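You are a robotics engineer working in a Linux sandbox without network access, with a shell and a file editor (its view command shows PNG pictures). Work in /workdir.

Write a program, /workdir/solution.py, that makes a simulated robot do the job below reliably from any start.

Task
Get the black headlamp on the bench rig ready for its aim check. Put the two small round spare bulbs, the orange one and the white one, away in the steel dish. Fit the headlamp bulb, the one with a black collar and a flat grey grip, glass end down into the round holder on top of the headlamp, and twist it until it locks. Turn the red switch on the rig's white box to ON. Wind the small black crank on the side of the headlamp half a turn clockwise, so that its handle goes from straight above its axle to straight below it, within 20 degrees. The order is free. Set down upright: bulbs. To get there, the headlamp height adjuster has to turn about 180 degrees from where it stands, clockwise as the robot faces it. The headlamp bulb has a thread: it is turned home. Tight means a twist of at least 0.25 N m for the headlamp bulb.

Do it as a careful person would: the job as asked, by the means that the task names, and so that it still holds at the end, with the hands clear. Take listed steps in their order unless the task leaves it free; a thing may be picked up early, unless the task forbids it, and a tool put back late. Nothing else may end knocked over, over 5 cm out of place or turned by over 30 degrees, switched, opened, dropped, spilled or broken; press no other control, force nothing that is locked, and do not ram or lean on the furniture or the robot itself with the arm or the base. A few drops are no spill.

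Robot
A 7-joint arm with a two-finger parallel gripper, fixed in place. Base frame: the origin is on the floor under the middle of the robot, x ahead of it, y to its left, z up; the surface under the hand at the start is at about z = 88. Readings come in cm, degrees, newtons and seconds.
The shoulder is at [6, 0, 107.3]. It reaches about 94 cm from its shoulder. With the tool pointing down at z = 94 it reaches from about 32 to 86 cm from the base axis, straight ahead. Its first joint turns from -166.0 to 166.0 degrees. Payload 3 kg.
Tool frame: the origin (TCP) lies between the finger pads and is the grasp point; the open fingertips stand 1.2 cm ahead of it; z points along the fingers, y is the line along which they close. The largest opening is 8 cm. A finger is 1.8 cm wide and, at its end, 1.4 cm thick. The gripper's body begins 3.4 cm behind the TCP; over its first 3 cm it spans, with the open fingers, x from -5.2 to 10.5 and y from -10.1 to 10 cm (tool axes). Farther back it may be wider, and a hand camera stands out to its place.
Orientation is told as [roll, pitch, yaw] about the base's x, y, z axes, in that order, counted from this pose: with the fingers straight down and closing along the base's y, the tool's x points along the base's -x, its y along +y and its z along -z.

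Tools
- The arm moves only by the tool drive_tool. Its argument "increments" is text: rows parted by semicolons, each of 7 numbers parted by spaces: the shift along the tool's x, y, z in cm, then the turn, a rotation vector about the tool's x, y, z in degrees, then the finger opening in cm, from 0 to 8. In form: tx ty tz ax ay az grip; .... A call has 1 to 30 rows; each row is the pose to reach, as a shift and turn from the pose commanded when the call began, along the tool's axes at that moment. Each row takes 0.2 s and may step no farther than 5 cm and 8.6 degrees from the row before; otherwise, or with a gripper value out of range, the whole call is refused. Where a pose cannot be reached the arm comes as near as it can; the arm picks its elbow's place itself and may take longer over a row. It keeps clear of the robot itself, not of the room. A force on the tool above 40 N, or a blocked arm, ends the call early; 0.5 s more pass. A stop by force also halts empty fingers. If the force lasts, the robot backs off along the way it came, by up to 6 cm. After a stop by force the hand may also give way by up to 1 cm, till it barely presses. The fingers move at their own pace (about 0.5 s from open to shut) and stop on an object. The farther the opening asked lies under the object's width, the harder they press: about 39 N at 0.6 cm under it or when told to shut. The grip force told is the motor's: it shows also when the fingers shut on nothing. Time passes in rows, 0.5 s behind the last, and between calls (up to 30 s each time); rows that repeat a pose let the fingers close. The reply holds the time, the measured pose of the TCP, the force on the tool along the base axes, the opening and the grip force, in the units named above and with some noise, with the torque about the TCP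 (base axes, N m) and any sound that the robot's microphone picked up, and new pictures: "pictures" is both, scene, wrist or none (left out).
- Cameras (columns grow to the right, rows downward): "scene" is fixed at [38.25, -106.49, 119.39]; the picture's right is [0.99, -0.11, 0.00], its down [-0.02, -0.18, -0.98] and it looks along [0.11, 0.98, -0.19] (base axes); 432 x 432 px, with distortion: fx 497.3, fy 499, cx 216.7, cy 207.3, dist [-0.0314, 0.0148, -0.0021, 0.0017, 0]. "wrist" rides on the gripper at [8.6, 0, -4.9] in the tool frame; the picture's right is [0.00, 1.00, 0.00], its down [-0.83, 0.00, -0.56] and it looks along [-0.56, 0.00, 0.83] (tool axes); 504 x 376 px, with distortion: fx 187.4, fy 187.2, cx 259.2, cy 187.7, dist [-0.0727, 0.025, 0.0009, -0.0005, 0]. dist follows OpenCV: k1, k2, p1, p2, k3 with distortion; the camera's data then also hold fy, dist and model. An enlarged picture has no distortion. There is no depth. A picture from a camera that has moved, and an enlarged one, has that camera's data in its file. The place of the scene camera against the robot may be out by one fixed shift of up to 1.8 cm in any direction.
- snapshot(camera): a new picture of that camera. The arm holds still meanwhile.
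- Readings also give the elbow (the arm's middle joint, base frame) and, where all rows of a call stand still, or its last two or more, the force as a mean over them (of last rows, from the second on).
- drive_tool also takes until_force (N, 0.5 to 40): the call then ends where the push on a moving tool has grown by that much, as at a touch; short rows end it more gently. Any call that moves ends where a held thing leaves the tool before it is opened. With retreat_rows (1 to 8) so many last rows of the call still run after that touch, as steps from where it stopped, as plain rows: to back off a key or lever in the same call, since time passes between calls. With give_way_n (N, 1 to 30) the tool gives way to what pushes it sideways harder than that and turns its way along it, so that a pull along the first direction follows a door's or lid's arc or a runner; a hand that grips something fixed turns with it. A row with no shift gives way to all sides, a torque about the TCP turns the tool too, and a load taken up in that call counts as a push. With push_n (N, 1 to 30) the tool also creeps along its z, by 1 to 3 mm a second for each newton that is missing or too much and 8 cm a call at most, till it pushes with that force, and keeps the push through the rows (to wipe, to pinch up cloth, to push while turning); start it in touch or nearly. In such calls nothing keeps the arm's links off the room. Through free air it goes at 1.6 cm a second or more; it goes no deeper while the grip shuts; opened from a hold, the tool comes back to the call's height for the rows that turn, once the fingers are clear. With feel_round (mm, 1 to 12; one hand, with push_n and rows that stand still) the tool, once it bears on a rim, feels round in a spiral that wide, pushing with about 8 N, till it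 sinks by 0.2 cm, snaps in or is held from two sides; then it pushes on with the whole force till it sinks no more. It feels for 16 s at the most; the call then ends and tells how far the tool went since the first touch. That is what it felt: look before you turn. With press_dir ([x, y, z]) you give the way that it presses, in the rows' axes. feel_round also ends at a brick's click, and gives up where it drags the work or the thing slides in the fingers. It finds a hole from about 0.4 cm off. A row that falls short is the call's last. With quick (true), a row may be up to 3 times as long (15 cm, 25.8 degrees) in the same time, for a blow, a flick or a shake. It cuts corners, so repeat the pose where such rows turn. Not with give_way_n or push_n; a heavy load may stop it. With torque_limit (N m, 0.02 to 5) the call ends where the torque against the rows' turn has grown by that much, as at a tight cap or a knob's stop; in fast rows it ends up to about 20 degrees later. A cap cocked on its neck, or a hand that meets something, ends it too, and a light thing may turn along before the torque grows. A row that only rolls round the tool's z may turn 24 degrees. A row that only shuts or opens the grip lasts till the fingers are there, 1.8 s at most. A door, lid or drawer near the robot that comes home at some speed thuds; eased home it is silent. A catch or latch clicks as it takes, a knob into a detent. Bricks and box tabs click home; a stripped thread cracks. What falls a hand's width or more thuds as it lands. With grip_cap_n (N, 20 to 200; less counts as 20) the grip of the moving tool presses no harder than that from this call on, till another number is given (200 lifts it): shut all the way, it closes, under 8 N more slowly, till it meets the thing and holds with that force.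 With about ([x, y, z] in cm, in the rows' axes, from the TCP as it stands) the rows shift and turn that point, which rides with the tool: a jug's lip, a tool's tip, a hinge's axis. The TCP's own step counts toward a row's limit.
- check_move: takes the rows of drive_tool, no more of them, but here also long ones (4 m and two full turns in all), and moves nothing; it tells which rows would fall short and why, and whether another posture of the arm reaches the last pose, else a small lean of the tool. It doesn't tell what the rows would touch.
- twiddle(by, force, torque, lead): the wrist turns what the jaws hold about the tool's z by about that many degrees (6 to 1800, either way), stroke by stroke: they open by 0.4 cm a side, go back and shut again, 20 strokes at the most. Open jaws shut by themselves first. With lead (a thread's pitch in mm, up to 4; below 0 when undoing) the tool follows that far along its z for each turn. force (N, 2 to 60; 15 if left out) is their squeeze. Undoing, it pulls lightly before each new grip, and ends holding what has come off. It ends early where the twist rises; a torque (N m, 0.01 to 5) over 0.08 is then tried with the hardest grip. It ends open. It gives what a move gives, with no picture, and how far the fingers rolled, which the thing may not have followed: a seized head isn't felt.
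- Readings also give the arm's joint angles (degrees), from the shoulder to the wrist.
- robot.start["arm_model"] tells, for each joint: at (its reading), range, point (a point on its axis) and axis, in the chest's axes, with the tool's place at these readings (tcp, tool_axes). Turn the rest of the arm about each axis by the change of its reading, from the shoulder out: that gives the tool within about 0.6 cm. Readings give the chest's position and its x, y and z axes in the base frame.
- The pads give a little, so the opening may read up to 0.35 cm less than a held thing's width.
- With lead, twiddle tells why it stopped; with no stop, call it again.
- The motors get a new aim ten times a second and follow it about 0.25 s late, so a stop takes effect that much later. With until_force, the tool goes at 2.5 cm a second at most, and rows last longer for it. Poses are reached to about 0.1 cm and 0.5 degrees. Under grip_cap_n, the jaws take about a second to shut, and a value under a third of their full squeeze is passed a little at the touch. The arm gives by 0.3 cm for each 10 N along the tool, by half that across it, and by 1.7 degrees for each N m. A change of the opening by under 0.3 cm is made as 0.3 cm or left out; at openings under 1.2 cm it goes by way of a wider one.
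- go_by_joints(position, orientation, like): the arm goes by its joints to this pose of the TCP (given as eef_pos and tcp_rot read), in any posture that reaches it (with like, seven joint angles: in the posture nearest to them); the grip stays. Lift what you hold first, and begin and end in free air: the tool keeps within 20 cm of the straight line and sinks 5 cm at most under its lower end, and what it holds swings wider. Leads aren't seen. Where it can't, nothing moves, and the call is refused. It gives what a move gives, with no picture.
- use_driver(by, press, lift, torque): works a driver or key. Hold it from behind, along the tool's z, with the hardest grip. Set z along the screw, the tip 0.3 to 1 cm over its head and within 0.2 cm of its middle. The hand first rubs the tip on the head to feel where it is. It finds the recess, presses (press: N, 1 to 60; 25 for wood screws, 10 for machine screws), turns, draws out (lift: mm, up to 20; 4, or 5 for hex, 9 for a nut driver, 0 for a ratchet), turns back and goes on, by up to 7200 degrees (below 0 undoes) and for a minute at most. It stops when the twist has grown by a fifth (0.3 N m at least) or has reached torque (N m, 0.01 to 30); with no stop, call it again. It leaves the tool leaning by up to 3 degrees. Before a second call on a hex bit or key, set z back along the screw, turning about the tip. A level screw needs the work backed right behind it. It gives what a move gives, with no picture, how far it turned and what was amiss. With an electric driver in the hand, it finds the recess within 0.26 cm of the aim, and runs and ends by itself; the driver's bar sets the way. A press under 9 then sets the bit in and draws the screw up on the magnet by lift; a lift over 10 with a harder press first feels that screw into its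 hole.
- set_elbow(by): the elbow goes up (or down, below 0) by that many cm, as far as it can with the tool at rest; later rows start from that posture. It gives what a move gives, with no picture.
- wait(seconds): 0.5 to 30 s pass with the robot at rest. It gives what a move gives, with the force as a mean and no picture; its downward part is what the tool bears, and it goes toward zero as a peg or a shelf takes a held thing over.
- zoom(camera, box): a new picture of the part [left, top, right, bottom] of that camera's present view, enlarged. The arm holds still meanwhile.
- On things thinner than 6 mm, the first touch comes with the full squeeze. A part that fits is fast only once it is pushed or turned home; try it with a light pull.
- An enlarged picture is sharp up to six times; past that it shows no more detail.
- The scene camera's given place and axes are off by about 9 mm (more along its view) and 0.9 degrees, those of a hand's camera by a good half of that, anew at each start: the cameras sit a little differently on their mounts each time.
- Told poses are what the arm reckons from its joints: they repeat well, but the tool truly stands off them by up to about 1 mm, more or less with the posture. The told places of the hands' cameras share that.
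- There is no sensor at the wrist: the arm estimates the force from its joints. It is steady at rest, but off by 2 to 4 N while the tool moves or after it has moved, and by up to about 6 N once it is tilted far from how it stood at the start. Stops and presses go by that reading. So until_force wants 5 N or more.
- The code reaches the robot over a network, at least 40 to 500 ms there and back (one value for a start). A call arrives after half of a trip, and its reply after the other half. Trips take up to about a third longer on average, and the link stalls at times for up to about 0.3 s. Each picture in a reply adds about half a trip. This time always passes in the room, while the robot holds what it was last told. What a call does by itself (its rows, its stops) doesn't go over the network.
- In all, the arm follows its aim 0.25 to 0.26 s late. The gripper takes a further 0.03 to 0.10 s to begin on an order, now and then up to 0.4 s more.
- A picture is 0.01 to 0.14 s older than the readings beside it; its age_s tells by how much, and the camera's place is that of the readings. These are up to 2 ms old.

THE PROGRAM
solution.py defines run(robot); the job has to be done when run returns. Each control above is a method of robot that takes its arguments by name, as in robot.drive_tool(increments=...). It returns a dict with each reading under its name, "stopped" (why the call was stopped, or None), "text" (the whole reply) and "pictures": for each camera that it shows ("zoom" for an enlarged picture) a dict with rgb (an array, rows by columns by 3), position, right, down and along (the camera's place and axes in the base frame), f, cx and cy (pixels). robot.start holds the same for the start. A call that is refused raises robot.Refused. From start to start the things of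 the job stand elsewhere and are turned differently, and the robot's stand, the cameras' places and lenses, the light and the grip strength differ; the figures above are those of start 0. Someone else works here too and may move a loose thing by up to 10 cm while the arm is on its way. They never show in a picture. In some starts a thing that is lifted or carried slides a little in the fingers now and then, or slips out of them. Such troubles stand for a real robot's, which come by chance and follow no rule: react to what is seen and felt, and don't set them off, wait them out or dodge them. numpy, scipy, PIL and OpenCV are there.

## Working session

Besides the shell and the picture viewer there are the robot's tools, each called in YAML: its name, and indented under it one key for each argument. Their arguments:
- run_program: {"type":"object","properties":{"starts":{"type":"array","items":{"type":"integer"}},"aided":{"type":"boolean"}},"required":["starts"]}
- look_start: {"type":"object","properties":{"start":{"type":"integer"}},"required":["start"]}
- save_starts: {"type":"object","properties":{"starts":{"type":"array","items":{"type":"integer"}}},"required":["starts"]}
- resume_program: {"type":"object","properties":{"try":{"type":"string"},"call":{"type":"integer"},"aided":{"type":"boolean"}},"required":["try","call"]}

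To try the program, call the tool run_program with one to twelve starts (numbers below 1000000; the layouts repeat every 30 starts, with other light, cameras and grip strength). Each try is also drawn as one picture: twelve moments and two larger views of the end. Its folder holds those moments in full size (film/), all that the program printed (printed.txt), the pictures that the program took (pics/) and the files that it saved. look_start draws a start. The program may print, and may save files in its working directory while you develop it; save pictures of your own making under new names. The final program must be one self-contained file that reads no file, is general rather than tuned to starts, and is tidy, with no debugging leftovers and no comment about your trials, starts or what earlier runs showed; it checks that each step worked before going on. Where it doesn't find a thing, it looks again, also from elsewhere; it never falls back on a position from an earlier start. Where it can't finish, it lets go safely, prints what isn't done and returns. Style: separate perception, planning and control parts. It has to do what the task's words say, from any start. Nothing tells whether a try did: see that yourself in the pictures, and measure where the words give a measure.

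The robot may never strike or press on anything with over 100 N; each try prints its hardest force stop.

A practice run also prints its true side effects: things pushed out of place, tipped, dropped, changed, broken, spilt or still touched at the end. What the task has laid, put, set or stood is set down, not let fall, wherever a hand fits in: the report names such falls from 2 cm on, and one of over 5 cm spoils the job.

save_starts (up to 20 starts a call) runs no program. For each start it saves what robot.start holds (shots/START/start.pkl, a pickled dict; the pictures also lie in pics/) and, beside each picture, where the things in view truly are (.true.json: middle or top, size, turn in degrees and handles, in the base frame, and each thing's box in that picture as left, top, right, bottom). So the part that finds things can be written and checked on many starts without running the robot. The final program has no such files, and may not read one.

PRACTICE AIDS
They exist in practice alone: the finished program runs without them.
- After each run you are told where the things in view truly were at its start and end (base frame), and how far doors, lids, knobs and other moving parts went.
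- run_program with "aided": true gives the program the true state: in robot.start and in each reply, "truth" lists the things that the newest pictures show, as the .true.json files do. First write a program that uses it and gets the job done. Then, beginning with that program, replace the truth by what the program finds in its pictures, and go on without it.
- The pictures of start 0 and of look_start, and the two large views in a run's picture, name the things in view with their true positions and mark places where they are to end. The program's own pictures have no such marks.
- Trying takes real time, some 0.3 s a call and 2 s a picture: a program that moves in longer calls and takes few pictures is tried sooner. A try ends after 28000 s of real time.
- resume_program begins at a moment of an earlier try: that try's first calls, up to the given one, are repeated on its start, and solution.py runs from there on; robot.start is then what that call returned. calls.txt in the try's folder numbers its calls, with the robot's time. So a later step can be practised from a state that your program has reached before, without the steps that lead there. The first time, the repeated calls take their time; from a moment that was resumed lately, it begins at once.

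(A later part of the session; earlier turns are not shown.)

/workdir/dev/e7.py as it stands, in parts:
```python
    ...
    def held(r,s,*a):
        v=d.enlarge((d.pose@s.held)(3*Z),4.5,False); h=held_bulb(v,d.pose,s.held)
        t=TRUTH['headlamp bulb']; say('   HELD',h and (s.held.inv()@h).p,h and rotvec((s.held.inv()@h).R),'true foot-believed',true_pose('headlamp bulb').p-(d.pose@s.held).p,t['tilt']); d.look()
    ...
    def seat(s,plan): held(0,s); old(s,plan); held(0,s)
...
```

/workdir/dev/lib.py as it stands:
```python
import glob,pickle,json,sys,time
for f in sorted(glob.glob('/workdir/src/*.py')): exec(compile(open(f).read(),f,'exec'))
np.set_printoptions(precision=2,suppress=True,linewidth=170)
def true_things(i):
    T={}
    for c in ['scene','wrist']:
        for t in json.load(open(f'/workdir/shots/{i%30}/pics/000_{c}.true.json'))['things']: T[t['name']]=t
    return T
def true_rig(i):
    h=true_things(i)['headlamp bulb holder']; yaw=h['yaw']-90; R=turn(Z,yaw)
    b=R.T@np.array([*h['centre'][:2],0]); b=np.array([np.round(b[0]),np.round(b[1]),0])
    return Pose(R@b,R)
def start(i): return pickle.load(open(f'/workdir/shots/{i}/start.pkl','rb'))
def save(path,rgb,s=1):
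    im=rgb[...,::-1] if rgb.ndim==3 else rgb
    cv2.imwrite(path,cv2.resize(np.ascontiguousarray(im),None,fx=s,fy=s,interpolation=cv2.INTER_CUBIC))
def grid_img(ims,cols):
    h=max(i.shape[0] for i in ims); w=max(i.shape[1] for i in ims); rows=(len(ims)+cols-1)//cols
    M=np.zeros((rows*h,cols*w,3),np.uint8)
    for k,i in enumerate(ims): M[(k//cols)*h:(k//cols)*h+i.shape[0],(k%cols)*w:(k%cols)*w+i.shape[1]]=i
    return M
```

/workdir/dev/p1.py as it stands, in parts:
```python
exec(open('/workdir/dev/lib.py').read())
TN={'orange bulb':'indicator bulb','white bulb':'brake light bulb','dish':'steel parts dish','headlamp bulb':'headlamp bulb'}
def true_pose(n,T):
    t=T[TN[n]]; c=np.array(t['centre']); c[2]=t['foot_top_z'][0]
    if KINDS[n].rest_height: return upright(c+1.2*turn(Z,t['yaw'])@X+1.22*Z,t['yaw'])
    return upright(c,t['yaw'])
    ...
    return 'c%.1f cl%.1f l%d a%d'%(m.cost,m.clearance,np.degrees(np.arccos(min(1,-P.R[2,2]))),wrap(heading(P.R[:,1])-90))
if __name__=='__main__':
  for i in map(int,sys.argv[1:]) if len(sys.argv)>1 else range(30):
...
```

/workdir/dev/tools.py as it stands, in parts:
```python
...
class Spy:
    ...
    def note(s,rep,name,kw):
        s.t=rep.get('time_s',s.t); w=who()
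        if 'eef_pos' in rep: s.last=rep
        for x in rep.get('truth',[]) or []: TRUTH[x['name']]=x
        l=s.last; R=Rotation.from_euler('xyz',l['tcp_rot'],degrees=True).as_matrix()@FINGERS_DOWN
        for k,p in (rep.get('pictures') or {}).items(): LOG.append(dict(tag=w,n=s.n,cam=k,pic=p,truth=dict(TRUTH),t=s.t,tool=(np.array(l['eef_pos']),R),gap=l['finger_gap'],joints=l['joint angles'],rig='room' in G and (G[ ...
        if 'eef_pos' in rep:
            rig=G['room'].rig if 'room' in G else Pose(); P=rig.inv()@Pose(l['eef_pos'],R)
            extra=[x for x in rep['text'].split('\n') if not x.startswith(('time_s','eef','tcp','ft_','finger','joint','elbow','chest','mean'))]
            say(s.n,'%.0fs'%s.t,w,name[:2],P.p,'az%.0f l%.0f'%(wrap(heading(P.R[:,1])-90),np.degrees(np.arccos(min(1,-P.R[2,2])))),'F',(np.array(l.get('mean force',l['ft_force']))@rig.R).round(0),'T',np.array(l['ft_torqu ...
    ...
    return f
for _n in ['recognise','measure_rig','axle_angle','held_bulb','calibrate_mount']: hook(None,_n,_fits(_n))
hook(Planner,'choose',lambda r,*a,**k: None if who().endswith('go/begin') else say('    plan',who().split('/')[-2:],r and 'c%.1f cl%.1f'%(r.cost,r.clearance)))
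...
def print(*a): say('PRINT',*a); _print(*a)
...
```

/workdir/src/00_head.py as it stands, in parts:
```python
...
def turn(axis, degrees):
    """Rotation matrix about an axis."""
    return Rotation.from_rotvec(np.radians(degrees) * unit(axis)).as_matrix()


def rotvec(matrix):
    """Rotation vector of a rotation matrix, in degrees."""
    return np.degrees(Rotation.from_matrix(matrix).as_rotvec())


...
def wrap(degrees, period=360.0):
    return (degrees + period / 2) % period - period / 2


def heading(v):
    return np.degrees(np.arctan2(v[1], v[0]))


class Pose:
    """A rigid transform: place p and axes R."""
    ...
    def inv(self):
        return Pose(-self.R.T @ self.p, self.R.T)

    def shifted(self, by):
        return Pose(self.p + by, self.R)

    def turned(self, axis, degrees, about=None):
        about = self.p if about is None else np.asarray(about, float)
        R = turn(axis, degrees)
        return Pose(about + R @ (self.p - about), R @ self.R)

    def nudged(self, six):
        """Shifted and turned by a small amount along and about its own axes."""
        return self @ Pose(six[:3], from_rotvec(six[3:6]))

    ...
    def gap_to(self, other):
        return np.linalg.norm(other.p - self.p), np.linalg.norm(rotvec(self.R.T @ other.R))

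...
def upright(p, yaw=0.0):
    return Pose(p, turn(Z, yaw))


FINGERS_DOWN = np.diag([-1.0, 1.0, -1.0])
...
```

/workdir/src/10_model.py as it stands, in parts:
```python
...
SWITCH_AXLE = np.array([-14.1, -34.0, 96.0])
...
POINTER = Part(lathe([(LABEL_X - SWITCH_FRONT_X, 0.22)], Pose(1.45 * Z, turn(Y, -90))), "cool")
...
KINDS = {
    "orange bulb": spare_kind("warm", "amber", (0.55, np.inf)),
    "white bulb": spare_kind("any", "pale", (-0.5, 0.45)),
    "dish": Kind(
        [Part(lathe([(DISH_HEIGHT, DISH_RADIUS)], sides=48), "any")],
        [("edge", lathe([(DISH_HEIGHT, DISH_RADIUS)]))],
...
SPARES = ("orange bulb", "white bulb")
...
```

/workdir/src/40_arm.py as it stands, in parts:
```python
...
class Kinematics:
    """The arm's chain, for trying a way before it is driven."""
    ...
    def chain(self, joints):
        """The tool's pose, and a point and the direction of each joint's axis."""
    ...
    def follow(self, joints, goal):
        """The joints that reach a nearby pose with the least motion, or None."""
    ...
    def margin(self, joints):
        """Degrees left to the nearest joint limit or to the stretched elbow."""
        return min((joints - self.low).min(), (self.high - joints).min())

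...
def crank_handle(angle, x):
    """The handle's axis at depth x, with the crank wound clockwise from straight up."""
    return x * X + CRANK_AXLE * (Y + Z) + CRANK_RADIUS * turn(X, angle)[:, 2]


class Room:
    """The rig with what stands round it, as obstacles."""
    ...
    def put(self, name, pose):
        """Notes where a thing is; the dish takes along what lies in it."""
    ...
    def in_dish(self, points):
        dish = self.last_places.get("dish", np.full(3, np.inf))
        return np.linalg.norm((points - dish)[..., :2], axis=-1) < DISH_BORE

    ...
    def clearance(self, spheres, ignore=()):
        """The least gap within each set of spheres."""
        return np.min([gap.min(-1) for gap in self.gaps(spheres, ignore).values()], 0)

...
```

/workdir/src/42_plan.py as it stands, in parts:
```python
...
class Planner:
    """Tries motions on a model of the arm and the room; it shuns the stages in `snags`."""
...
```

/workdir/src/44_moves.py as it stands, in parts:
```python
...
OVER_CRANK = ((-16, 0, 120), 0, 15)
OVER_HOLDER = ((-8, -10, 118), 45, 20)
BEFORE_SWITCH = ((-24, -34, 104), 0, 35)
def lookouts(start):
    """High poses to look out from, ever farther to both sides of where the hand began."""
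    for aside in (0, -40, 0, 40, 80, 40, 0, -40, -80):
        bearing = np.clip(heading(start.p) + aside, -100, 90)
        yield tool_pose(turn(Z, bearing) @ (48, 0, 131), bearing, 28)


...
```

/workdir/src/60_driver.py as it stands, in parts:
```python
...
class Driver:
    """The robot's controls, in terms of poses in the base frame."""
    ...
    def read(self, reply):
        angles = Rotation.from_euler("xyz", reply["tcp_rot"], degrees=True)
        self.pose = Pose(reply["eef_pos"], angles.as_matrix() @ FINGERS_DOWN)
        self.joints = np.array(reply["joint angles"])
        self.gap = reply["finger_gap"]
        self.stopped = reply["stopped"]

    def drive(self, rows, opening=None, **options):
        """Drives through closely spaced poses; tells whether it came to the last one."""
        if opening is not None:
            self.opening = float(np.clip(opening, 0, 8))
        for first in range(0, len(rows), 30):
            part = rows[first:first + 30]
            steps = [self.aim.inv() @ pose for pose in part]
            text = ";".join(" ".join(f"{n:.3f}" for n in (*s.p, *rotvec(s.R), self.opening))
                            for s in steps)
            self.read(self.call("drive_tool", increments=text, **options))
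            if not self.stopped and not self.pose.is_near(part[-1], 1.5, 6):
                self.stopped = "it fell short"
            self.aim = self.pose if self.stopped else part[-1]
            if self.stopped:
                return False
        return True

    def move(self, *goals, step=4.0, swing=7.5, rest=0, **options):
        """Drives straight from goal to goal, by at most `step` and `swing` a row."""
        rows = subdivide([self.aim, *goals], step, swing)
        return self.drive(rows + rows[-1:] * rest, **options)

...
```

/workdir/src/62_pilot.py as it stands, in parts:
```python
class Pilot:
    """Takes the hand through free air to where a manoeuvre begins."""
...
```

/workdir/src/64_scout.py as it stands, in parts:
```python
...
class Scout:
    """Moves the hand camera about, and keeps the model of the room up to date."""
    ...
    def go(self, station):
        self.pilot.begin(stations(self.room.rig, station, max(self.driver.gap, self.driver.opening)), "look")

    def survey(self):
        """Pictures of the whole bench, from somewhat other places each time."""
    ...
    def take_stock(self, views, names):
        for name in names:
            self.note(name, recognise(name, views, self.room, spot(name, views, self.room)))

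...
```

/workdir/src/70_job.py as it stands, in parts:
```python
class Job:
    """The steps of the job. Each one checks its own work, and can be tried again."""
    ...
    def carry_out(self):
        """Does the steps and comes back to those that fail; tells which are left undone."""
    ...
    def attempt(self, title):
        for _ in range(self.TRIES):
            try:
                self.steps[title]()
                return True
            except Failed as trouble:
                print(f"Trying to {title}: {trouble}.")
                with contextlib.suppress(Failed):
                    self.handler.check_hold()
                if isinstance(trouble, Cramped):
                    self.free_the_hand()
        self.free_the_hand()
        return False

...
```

```bash
cd /workdir && cat > dev/fake.py <<'EOF'
# kinematics-only robot with perfect perception, for testing the motion logic
exec(open('/workdir/dev/p1.py').read().split("if __name__")[0])
import traceback
class Fake:
    Refused=KeyError
    def __init__(s,i,seed=None):
        s.start=start(i); s.K=Kinematics(s.start); s.q=np.array(s.start['joint angles']); s.aim=s.K.chain(s.q)[0]; s.gap=8; s.rig=true_rig(i)
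        T=true_things(i); s.things={n:true_pose(n,T) if TN[n] in T else s.rig@upright([-32,-5.15,88],-90) for n in KINDS}
        s.held=None; s.t=0; s.n=0; s.switch=-45; s.crank=0; s.lever=None; s.seat=None; s.swivels=0; s.short=0
        s.room=Room(s.rig,s.K.shoulder)
        if seed:
            rng=np.random.default_rng(seed); n=rng.choice(list(KINDS))
            for m in s.things:
                if m!=n: s.room.put(m,s.things[m])
            for _ in range(100):
                P=s.things[n].shifted(turn(Z,rng.uniform(0,360))@X*rng.uniform(3,10)).turned(Z,rng.normal()*15); r=KINDS[n].hull.radius+(2.5 if n in SPARES else 1)
                if s.rig.inv()(P.p)[0]>-48.5+r and s.room.clearance(np.array([[*P.p[:2],89.5,r]]),('bench',))>0 and not s.room.in_dish(P.p): s.things[n]=P; s.moved=(n,s.rig.inv()(P.p)[:2].round(0).tolist()); break
    def rep(s,stopped=None):
        P=s.K.chain(s.q)[0]; s.n+=1
        return {'eef_pos':P.p,'tcp_rot':Rotation.from_matrix(P.R@FINGERS_DOWN).as_euler('xyz',degrees=True),'joint angles':s.q,'finger_gap':s.gap,'stopped':stopped}
    def drive_tool(s,increments,**o):
        a=s.aim; s.t+=0.6
        for row in increments.split(';'):
            v=np.array(row.split(),float); P=a.nudged(v); s.t+=0.2
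            d,an=s.aim.gap_to(P); assert d<5.001 and an<8.6,(d,an)
            q=s.K.follow(s.q,P)
            if q is None or s.K.margin(q)<-8: s.short+=1; return s.rep('it fell short')
            if s.held and s.held[0]=='headlamp bulb':
                B=s.rig.inv()@P@s.held[1]
                if np.hypot(*B.p[:2])<0.5 and B.p[2]<105.15: return s.rep('force')
                if np.hypot(*B.p[:2])<0.5 and B.p[2]<105.4:
                    s.seat=s.seat or B; tw=-wrap(heading(B.R[:,0])-heading(s.seat.R[:,0])); s.gap=1.2+max(0,tw-91)*0.03
            if s.lever:
                r=rotvec(P.R@s.aim.R.T)@s.rig.R[:,0]; setattr(s,s.lever,getattr(s,s.lever)+r)
            s.q,s.aim=q,P
            if s.held: s.things[s.held[0]]=P@s.held[1]
            if v[6]>s.gap or not(s.held or s.lever):
                s.held=s.lever=None; s.gap=v[6]
                if v[6]==0:
                    for n,T in s.things.items():
                        if n!='dish' and np.linalg.norm(T(5.3*Z*(n not in SPARES))-P.p)<1.3: s.held=(n,P.inv()@T); s.gap=KINDS[n].grip_width
                    p=s.rig.inv()(P.p)
                    if np.linalg.norm(p-SWITCH_AXLE)<4: s.lever='switch'; s.gap=1.06; s.switch=-30
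                    if np.linalg.norm(p-crank_handle(s.crank,-20))<1: s.lever='crank'; s.gap=2.12
        return s.rep()
    def go_by_joints(s,position,orientation,like):
        P=Pose(position,Rotation.from_euler('xyz',orientation,degrees=True).as_matrix()@FINGERS_DOWN); s.q=s.K.follow(np.array(like),P); s.aim=P; s.t+=1.5; s.swivels+=1; return s.rep()
def install(F):
    def glance(s,n):
        P=F.things[n]; P=upright(P.p,heading(P.R[:,0])); s.note(n,P); return P
    Scout.glance=glance; Driver.look=lambda s:None; Driver.enlarge=lambda s,*a,**k:None
    Scout.take_stock=lambda s,v,names:[glance(s,n) for n in names]
    Scout.bulb_in_hand=lambda s,h:h
    globals()['axle_angle']=lambda v,part,*a: F.switch if part is POINTER else wrap(F.crank)
def simulate(i,seed=None):
    F=Fake(i,seed); install(F); t=time.time(); msgs=[]
    globals()['print']=lambda *a:msgs.append(a[0].replace('Trying to ',''))
    try:
        d=Driver(F)
        for k,p in zip(range(3),lookouts(d.pose)): d.move(p)
        sc=Scout(Pilot(d,Planner(F.K,Room(F.rig,F.K.shoulder)))); G.update(sc=sc,F=F)
        v=sc.survey()
        for st in (OVER_CRANK,OVER_HOLDER,BEFORE_SWITCH): sc.go(st)
        sc.take_stock(v,KINDS); un=Job(sc).carry_out()
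    except Exception: un=traceback.format_exc()[-600:]; v=[]
    del globals()['print']
    from collections import Counter
    print(i,seed,getattr(F,'moved',''),'views',len(v),'t%.0f'%F.t,'cpu%.0f'%(time.time()-t),'sw',F.swivels,'short',F.short,un,*['%dx %s'%(c,m) for m,c in Counter(msgs).items()],flush=True)
G={}
if __name__=='__main__':
    for a in sys.argv[1:]: simulate(*map(int,a.split(':')))
EOF
cat > dev/par.sh <<'EOF'
#!/bin/bash
# par.sh script args... : split the args over two processes
s=$1; shift; a=(); b=(); k=0; for x in "$@"; do if ((k++%2)); then b+=($x); else a+=($x); fi; done
export OMP_NUM_THREADS=1 OPENBLAS_NUM_THREADS=1
python3 $s "${a[@]}" > /tmp/pa.txt 2>&1 & python3 $s "${b[@]}" > /tmp/pb.txt 2>&1; wait; cat /tmp/pa.txt /tmp/pb.txt
EOF
chmod +x dev/par.sh; time dev/par.sh dev/fake.py $(seq 0 29) | sort -n | cut -c1-260; python3 -c "
exec(open('/workdir/dev/lib.py').read()); K=Kinematics(start(0)); print(K.low,K.high)"
```

```text
    raise Failed("there is no clear way for the hand")
    self.pilot.begin(stations(self.room.rig, station, max(self.driver.gap, self.driver.opening)), "look")
    self.travel(manoeuvre.stage)
    ~~~~~~~^^^^^^^^^^^^^^^^^^^^^^^^^^^^^^^^^^^^
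    ~~~~~~~~~~~^^^^^^^^^^^^^^^^^
    ~~~~~~~~~~~~~~~~^^^^^^^^^^^^^^^^^^^^^^^^^^^^^^^^^^^^^^^^^^^^^^^^^^^^^^^^^^^^^^^^^^^^^^^^^^^^^^^^^^^^^
  File "/workdir/src/62_pilot.py", line 21, in travel
  File "/workdir/src/62_pilot.py", line 42, in begin
  File "/workdir/src/64_scout.py", line 23, in go
0 None  views 8 t236 cpu20 sw 13 short 0 [] 3x put the orange bulb away: there is no clear way for the hand.
Failed: there is no clear way for the hand
1 None  views 8 t193 cpu25 sw 6 short 0 ['put the white bulb away', 'wind the crank', 'put the orange bulb away'] 9x put the white bulb away: the hand has no room to take the white bulb. 9x wind the crank: there is no clear way for the hand. 3x put the orange 
2 None  views 8 t227 cpu6 sw 6 short 0 []
3 None  views 8 t252 cpu8 sw 22 short 0 [] 1x wind the crank: there is no clear way for the hand.
4 None  views 8 t228 cpu6 sw 3 short 0 []
5 None  views 8 t307 cpu25 sw 17 short 0 ['put the white bulb away'] 3x put the white bulb away: the hand has no room to take the white bulb. 6x put the white bulb away: the fingers missed the white bulb.
6 None  views 8 t247 cpu9 sw 18 short 0 [] 1x wind the crank: there is no clear way for the hand.
7 None  views 8 t194 cpu11 sw 2 short 0 ['put the white bulb away'] 9x put the white bulb away: the hand has no room to take the white bulb.
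8 None  views 8 t263 cpu9 sw 17 short 0 [] 1x wind the crank: there is no clear way for the hand.
9 None  views 8 t258 cpu9 sw 24 short 0 [] 1x wind the crank: there is no clear way for the hand.
10 None  views 8 t230 cpu6 sw 7 short 0 []
11 None  views 8 t239 cpu6 sw 10 short 0 []
12 None  views 8 t224 cpu11 sw 2 short 0 [] 1x wind the crank: there is no clear way for the hand.
13 None  views 8 t236 cpu7 sw 10 short 0 []
14 None  views 8 t246 cpu6 sw 12 short 0 []
15 None  views 0 t22 cpu2 sw 0 short 0 Y, azimuth, lean))
16 None  views 8 t321 cpu13 sw 0 short 0 ['put the white bulb away'] 9x put the white bulb away: the fingers missed the white bulb.
17 None  views 8 t235 cpu7 sw 9 short 0 []
18 None  views 8 t223 cpu6 sw 2 short 0 []
19 None  views 8 t235 cpu6 sw 5 short 0 []
20 None  views 8 t234 cpu8 sw 10 short 0 []
21 None  views 8 t283 cpu17 sw 29 short 0 [] 3x put the orange bulb away: there is no clear way for the hand. 1x wind the crank: there is no clear way for the hand.
22 None  views 8 t240 cpu7 sw 16 short 0 []
23 None  views 8 t276 cpu15 sw 21 short 0 [] 3x put the white bulb away: there is no clear way for the hand.
24 None  views 8 t244 cpu7 sw 12 short 0 []
25 None  views 8 t230 cpu13 sw 23 short 0 ['put the white bulb away'] 9x put the white bulb away: the hand has no room to take the white bulb. 1x wind the crank: there is no clear way for the hand.
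26 None  views 8 t223 cpu6 sw 4 short 0 []
27 None  views 8 t227 cpu7 sw 2 short 0 []
28 None  views 8 t270 cpu8 sw 26 short 0 []
29 None  views 8 t229 cpu6 sw 5 short 0 []
[-164.  -99. -164.   27. -164.  -33. -209.] [164.  99. 164. 174. 164. 179. 119.]
real	2m47.263s
user	4m49.958s
sys	0m2.053s
```

```bash
cd /workdir && wc -l src/*.py dev/*.py && cat src/00_head.py src/10_model.py
```

```text
   117 src/00_head.py
   139 src/10_model.py
   114 src/20_view.py
    59 src/22_calib.py
    71 src/23_fit.py
    74 src/24_rig.py
    70 src/26_loose.py
   249 src/40_arm.py
   139 src/42_plan.py
   166 src/44_moves.py
    92 src/60_driver.py
    49 src/62_pilot.py
   119 src/64_scout.py
   103 src/66_handler.py
   184 src/70_job.py
    25 dev/b1.py
    24 dev/b2.py
    44 dev/base0.py
    11 dev/c1.py
    17 dev/c2.py
    32 dev/c3.py
    12 dev/c4.py
    17 dev/c5.py
    26 dev/c6.py
    27 dev/data.py
    26 dev/e1.py
    25 dev/e10.py
    24 dev/e2.py
    14 dev/e3.py
    22 dev/e4.py
    27 dev/e5.py
    27 dev/e6.py
    15 dev/e7.py
    12 dev/e8.py
     8 dev/e9.py
    71 dev/fake.py
    15 dev/h1.py
    26 dev/k1.py
    30 dev/k2.py
    36 dev/k3.py
     9 dev/k4.py
    19 dev/l1.py
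    13 dev/l2.py
    13 dev/l3.py
    21 dev/lib.py
     8 dev/m1.py
     7 dev/mini.py
    17 dev/mont.py
    31 dev/p1.py
    14 dev/r0.py
     7 dev/r1.py
    11 dev/r2.py
    21 dev/r3.py
    23 dev/sim.py
    19 dev/tab.py
    15 dev/tab2.py
    80 dev/tools.py
     9 dev/v1.py
     5 dev/v2.py
     9 dev/v3.py
     6 dev/v4.py
     2 dev/v5.py
     7 dev/v6.py
    17 dev/v7.py
  2741 total
"""Gets the headlamp on the bench rig ready for its aim check.

Lengths are in cm, angles in degrees and forces in N. The rig frame has its origin on the
floor under the bulb holder, x into the bench, y to the left and z up.
"""
import contextlib
import functools
import itertools
from dataclasses import dataclass, field, replace

import cv2
import numpy as np
from scipy import ndimage
from scipy.optimize import least_squares
from scipy.spatial.transform import Rotation

X, Y, Z = np.eye(3)


class Failed(Exception):
    """A step did not work."""


class Cramped(Failed):
    """The hand has no room for a step."""


# ======================================================================================
# Geometry
# ======================================================================================

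def unit(v):
    v = np.asarray(v, float)
    return v / np.linalg.norm(v, axis=-1, keepdims=True)


def turn(axis, degrees):
    """Rotation matrix about an axis."""
    return Rotation.from_rotvec(np.radians(degrees) * unit(axis)).as_matrix()


def rotvec(matrix):
    """Rotation vector of a rotation matrix, in degrees."""
    return np.degrees(Rotation.from_matrix(matrix).as_rotvec())


def from_rotvec(degrees):
    return Rotation.from_rotvec(np.radians(degrees)).as_matrix()


def wrap(degrees, period=360.0):
    return (degrees + period / 2) % period - period / 2


def heading(v):
    return np.degrees(np.arctan2(v[1], v[0]))


class Pose:
    """A rigid transform: place p and axes R."""

    def __init__(self, p=(0, 0, 0), R=np.eye(3)):
        self.p, self.R = np.array(p, float), np.array(R, float)

    def __call__(self, points):
        return np.asarray(points, float) @ self.R.T + self.p

    def __matmul__(self, other):
        return Pose(self(other.p), self.R @ other.R)

    def inv(self):
        return Pose(-self.R.T @ self.p, self.R.T)

    def shifted(self, by):
        return Pose(self.p + by, self.R)

    def turned(self, axis, degrees, about=None):
        about = self.p if about is None else np.asarray(about, float)
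        R = turn(axis, degrees)
        return Pose(about + R @ (self.p - about), R @ self.R)

    def nudged(self, six):
        """Shifted and turned by a small amount along and about its own axes."""
        return self @ Pose(six[:3], from_rotvec(six[3:6]))

    def toward(self, other, share):
        return Pose(self.p + share * (other.p - self.p),
                    self.R @ from_rotvec(share * rotvec(self.R.T @ other.R)))

    def gap_to(self, other):
        return np.linalg.norm(other.p - self.p), np.linalg.norm(rotvec(self.R.T @ other.R))

    def is_near(self, other, distance, angle):
        return bool(np.all(np.less(self.gap_to(other), (distance, angle))))


def upright(p, yaw=0.0):
    return Pose(p, turn(Z, yaw))


FINGERS_DOWN = np.diag([-1.0, 1.0, -1.0])


def tool_pose(p, azimuth, lean=0.0, roll=0.0):
    """Fingers down, then leant forward to the azimuth; at roll 0 the camera trails."""
    return Pose(p, turn(Z, azimuth) @ turn(Y, -lean) @ FINGERS_DOWN @ turn(Z, roll))


def subdivide(poses, step, swing):
    """The poses after the first on the straight ways between the given ones."""
    rows = []
    for a, b in zip(poses, poses[1:]):
        distance, angle = a.gap_to(b)
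        count = int(np.ceil(max(distance / step, angle / swing, 1)))
        rows += [a.toward(b, (k + 1) / count) for k in range(count)]
    return rows



# ======================================================================================
# What the things look like (rig frame)
# ======================================================================================

BENCH_Z = 88.0
BENCH_X = (-48.0, -17.0)
BENCH_Y = (-48.0, 48.0)

LABEL_X, LABEL_Y, LABEL_Z = -14.1, (-37.88, -30.12), (93.05, 99.95)
SWITCH_AXLE = np.array([-14.1, -34.0, 96.0])
SWITCH_OFF, SWITCH_ON = -45.0, 45.0
SWITCH_FRONT_X, SWITCH_THICKNESS = -16.9, 1.06

CRANK_AXLE = np.array([-12.1, -1.0, 99.0])
CRANK_RADIUS, HANDLE_RADIUS, HANDLE_X = 3.8, 1.06, (-22.1, -14.3)

HOLDER_TOP, HOLDER_BORE, HOLDER_RADIUS = 107.7, 1.7, 2.4
SEAT_Z, MOST_TWIST = 105.3, 98.0

# The headlamp bulb's frame: origin at its foot, z up to the grip, y across the flat grip.
CAGE_RADIUS, COLLAR_RADIUS, COLLAR_Z = 1.31, 1.96, (2.56, 3.72)
TAB_HALF_WIDTH, TAB_THICKNESS, TAB_TOP = 1.68, 1.2, 6.33

GLOBE_RADIUS, SPARE_DROOP = 1.22, 8.0
DISH_RADIUS, DISH_BORE, DISH_HEIGHT, DISH_FLOOR = 7.4, 6.2, 4.2, 1.4


@dataclass
class Part:
    """A convex piece of a thing, and the tone in which it stands out from its ground."""
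    corners: np.ndarray
    tone: str
    weight: float = 1.0
    solid: bool = True


def lathe(profile, frame=Pose(), sides=24):
    """The corners of a body of revolution about z; the profile holds (z, radius) pairs."""
    angles = np.linspace(0, 2 * np.pi, sides, endpoint=False)
    return frame([(r * np.cos(a), r * np.sin(a), z) for z, r in profile for a in angles])


def block(*spans):
    return np.array(list(itertools.product(*spans)), float)


def disc(radius, low, high, chamfer):
    return lathe([(low, radius - chamfer), (low + chamfer, radius),
                  (high - chamfer, radius), (high, radius - chamfer)], sides=32)


def chamfered(corners, chamfer):
    inward = chamfer * np.sign(corners.mean(0) - corners)
    return np.vstack([corners + inward * (1 - axis) for axis in (X, Y, Z)])


LABEL = Part(block([0], np.subtract(LABEL_Y, SWITCH_AXLE[1]), np.subtract(LABEL_Z, SWITCH_AXLE[2])), "warm")
POINTER = Part(lathe([(LABEL_X - SWITCH_FRONT_X, 0.22)], Pose(1.45 * Z, turn(Y, -90))), "cool")
HOLDER = [Part(lathe([(0, HOLDER_BORE)]), "dark"), Part(lathe([(0, HOLDER_RADIUS)]), "any", 0.5, False)]
HANDLE = Part(lathe([(CRANK_AXLE[0] - x, HANDLE_RADIUS) for x in (HANDLE_X[0], -15.5)],
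                    Pose(CRANK_RADIUS * Z, turn(Y, -90))), "any")
CAGE_RING = Part(disc(CAGE_RADIUS, 0.05, 0.29, 0.07), "any", solid=False)
COLLAR = Part(disc(COLLAR_RADIUS, *COLLAR_Z, 0.15), "dark")
TAB = Part(chamfered(block((-TAB_HALF_WIDTH, TAB_HALF_WIDTH), (-TAB_THICKNESS / 2, TAB_THICKNESS / 2),
                           (COLLAR_Z[1], TAB_TOP)), 0.3), "any", 0.5)


@dataclass
class Tube:
    """A cylinder that stands on the origin of a frame; its bore, if any, widens by `flare`."""
    frame: Pose
    radius: float
    length: float
    bore: float = 0.0
    flare: float = 0.0


@dataclass
class Kind:
    """A loose thing.

    It is spotted by its marks, (tone, points), at any of the yaws, and measured by the outline
    of its parts. The hull stands for it on the bench, and the spheres do so in the hand.
    """
    parts: list
    marks: list
    yaws: range
    hull: Tube
    spheres: np.ndarray = None
    grip_width: float = 0.0
    rest_height: float = 0.0
    warmth: tuple = (-0.5, 0.5)


def spare_kind(tone, globe_mark, warmth):
    """A lying spare bulb: origin in the middle of its globe, x from its base to the globe."""
    axis = Pose(R=turn(Y, 90 - SPARE_DROOP))
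    pear = lathe(((1.2, 0.3), (0.85, 0.9), (0.3, 1.2), (-0.3, 1.2), (-1.85, 0.72)), axis)
    base = lathe(((-1.85, 0.73), (-3.55, 0.73)), axis)
    return Kind(
        [Part(pear, tone), Part(base, "warm")],
        [(globe_mark, block((-0.5, 0.5), (-0.5, 0.5), [0])), ("warm", axis(block([0], [0], (-2.4, -3.1))))],
        range(0, 360, 20), Tube(axis @ Pose(-3.55 * Z), GLOBE_RADIUS, 4.75),
        np.array([(*axis(z * Z), radius) for z, radius in ((0, GLOBE_RADIUS), (-1.5, 0.9), (-3.0, 0.8))]),
        2 * GLOBE_RADIUS, GLOBE_RADIUS, warmth)


KINDS = {
    "orange bulb": spare_kind("warm", "amber", (0.55, np.inf)),
    "white bulb": spare_kind("any", "pale", (-0.5, 0.45)),
    "dish": Kind(
        [Part(lathe([(DISH_HEIGHT, DISH_RADIUS)], sides=48), "any")],
        [("edge", lathe([(DISH_HEIGHT, DISH_RADIUS)]))],
        range(1), Tube(Pose(), DISH_RADIUS, DISH_HEIGHT, DISH_BORE, 0.6), warmth=(-np.inf, np.inf)),
    "headlamp bulb": Kind(
        [COLLAR, TAB],
        [("dark", lathe([(3.3, 1.6)], sides=10)), ("light", block((-1, 0, 1), [0], (5.0, 5.8)))],
        range(0, 180, 30), Tube(Pose(), COLLAR_RADIUS, TAB_TOP),
        np.array([(0, 0, 1.3, CAGE_RADIUS), (0, 0, 3.2, COLLAR_RADIUS)]), TAB_THICKNESS),
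}
SPARES = ("orange bulb", "white bulb")

# Opposite corners of the boxes that stand fast.
FIXTURES = {
    "bench": ((-48.5, -200, 0), (10, 200, BENCH_Z)),
    "wall": ((9, -200, 0), (40, 200, 300)),
    "rig plate": ((-16.1, -41.5, 80), (10, 11, 89.9)),
    "white box": ((-14.2, -41, 90), (4, -27, 108.5)),
    "headlamp": ((-12, -11, 92.3), (6, 7, 105)),
    "headlamp stand": ((-8, -6, 80), (3, 4.5, 93)),
    "blue plate": ((-20, 19, 80), (10, 100, 90.4)),
    "blue box": ((-19, 19, 90), (6, 50, 118)),
    "blue controls": ((-22.3, 21, 93.5), (-18, 50, 110.5)),
    "belt drive": ((-27, 42, 88), (10, 100, 114)),
    "load tester": ((-16, -200, 80), (10, -56.5, 112)),
    "cables": ((-42, -200, 80), (-12, -50.5, 90)),
}
```

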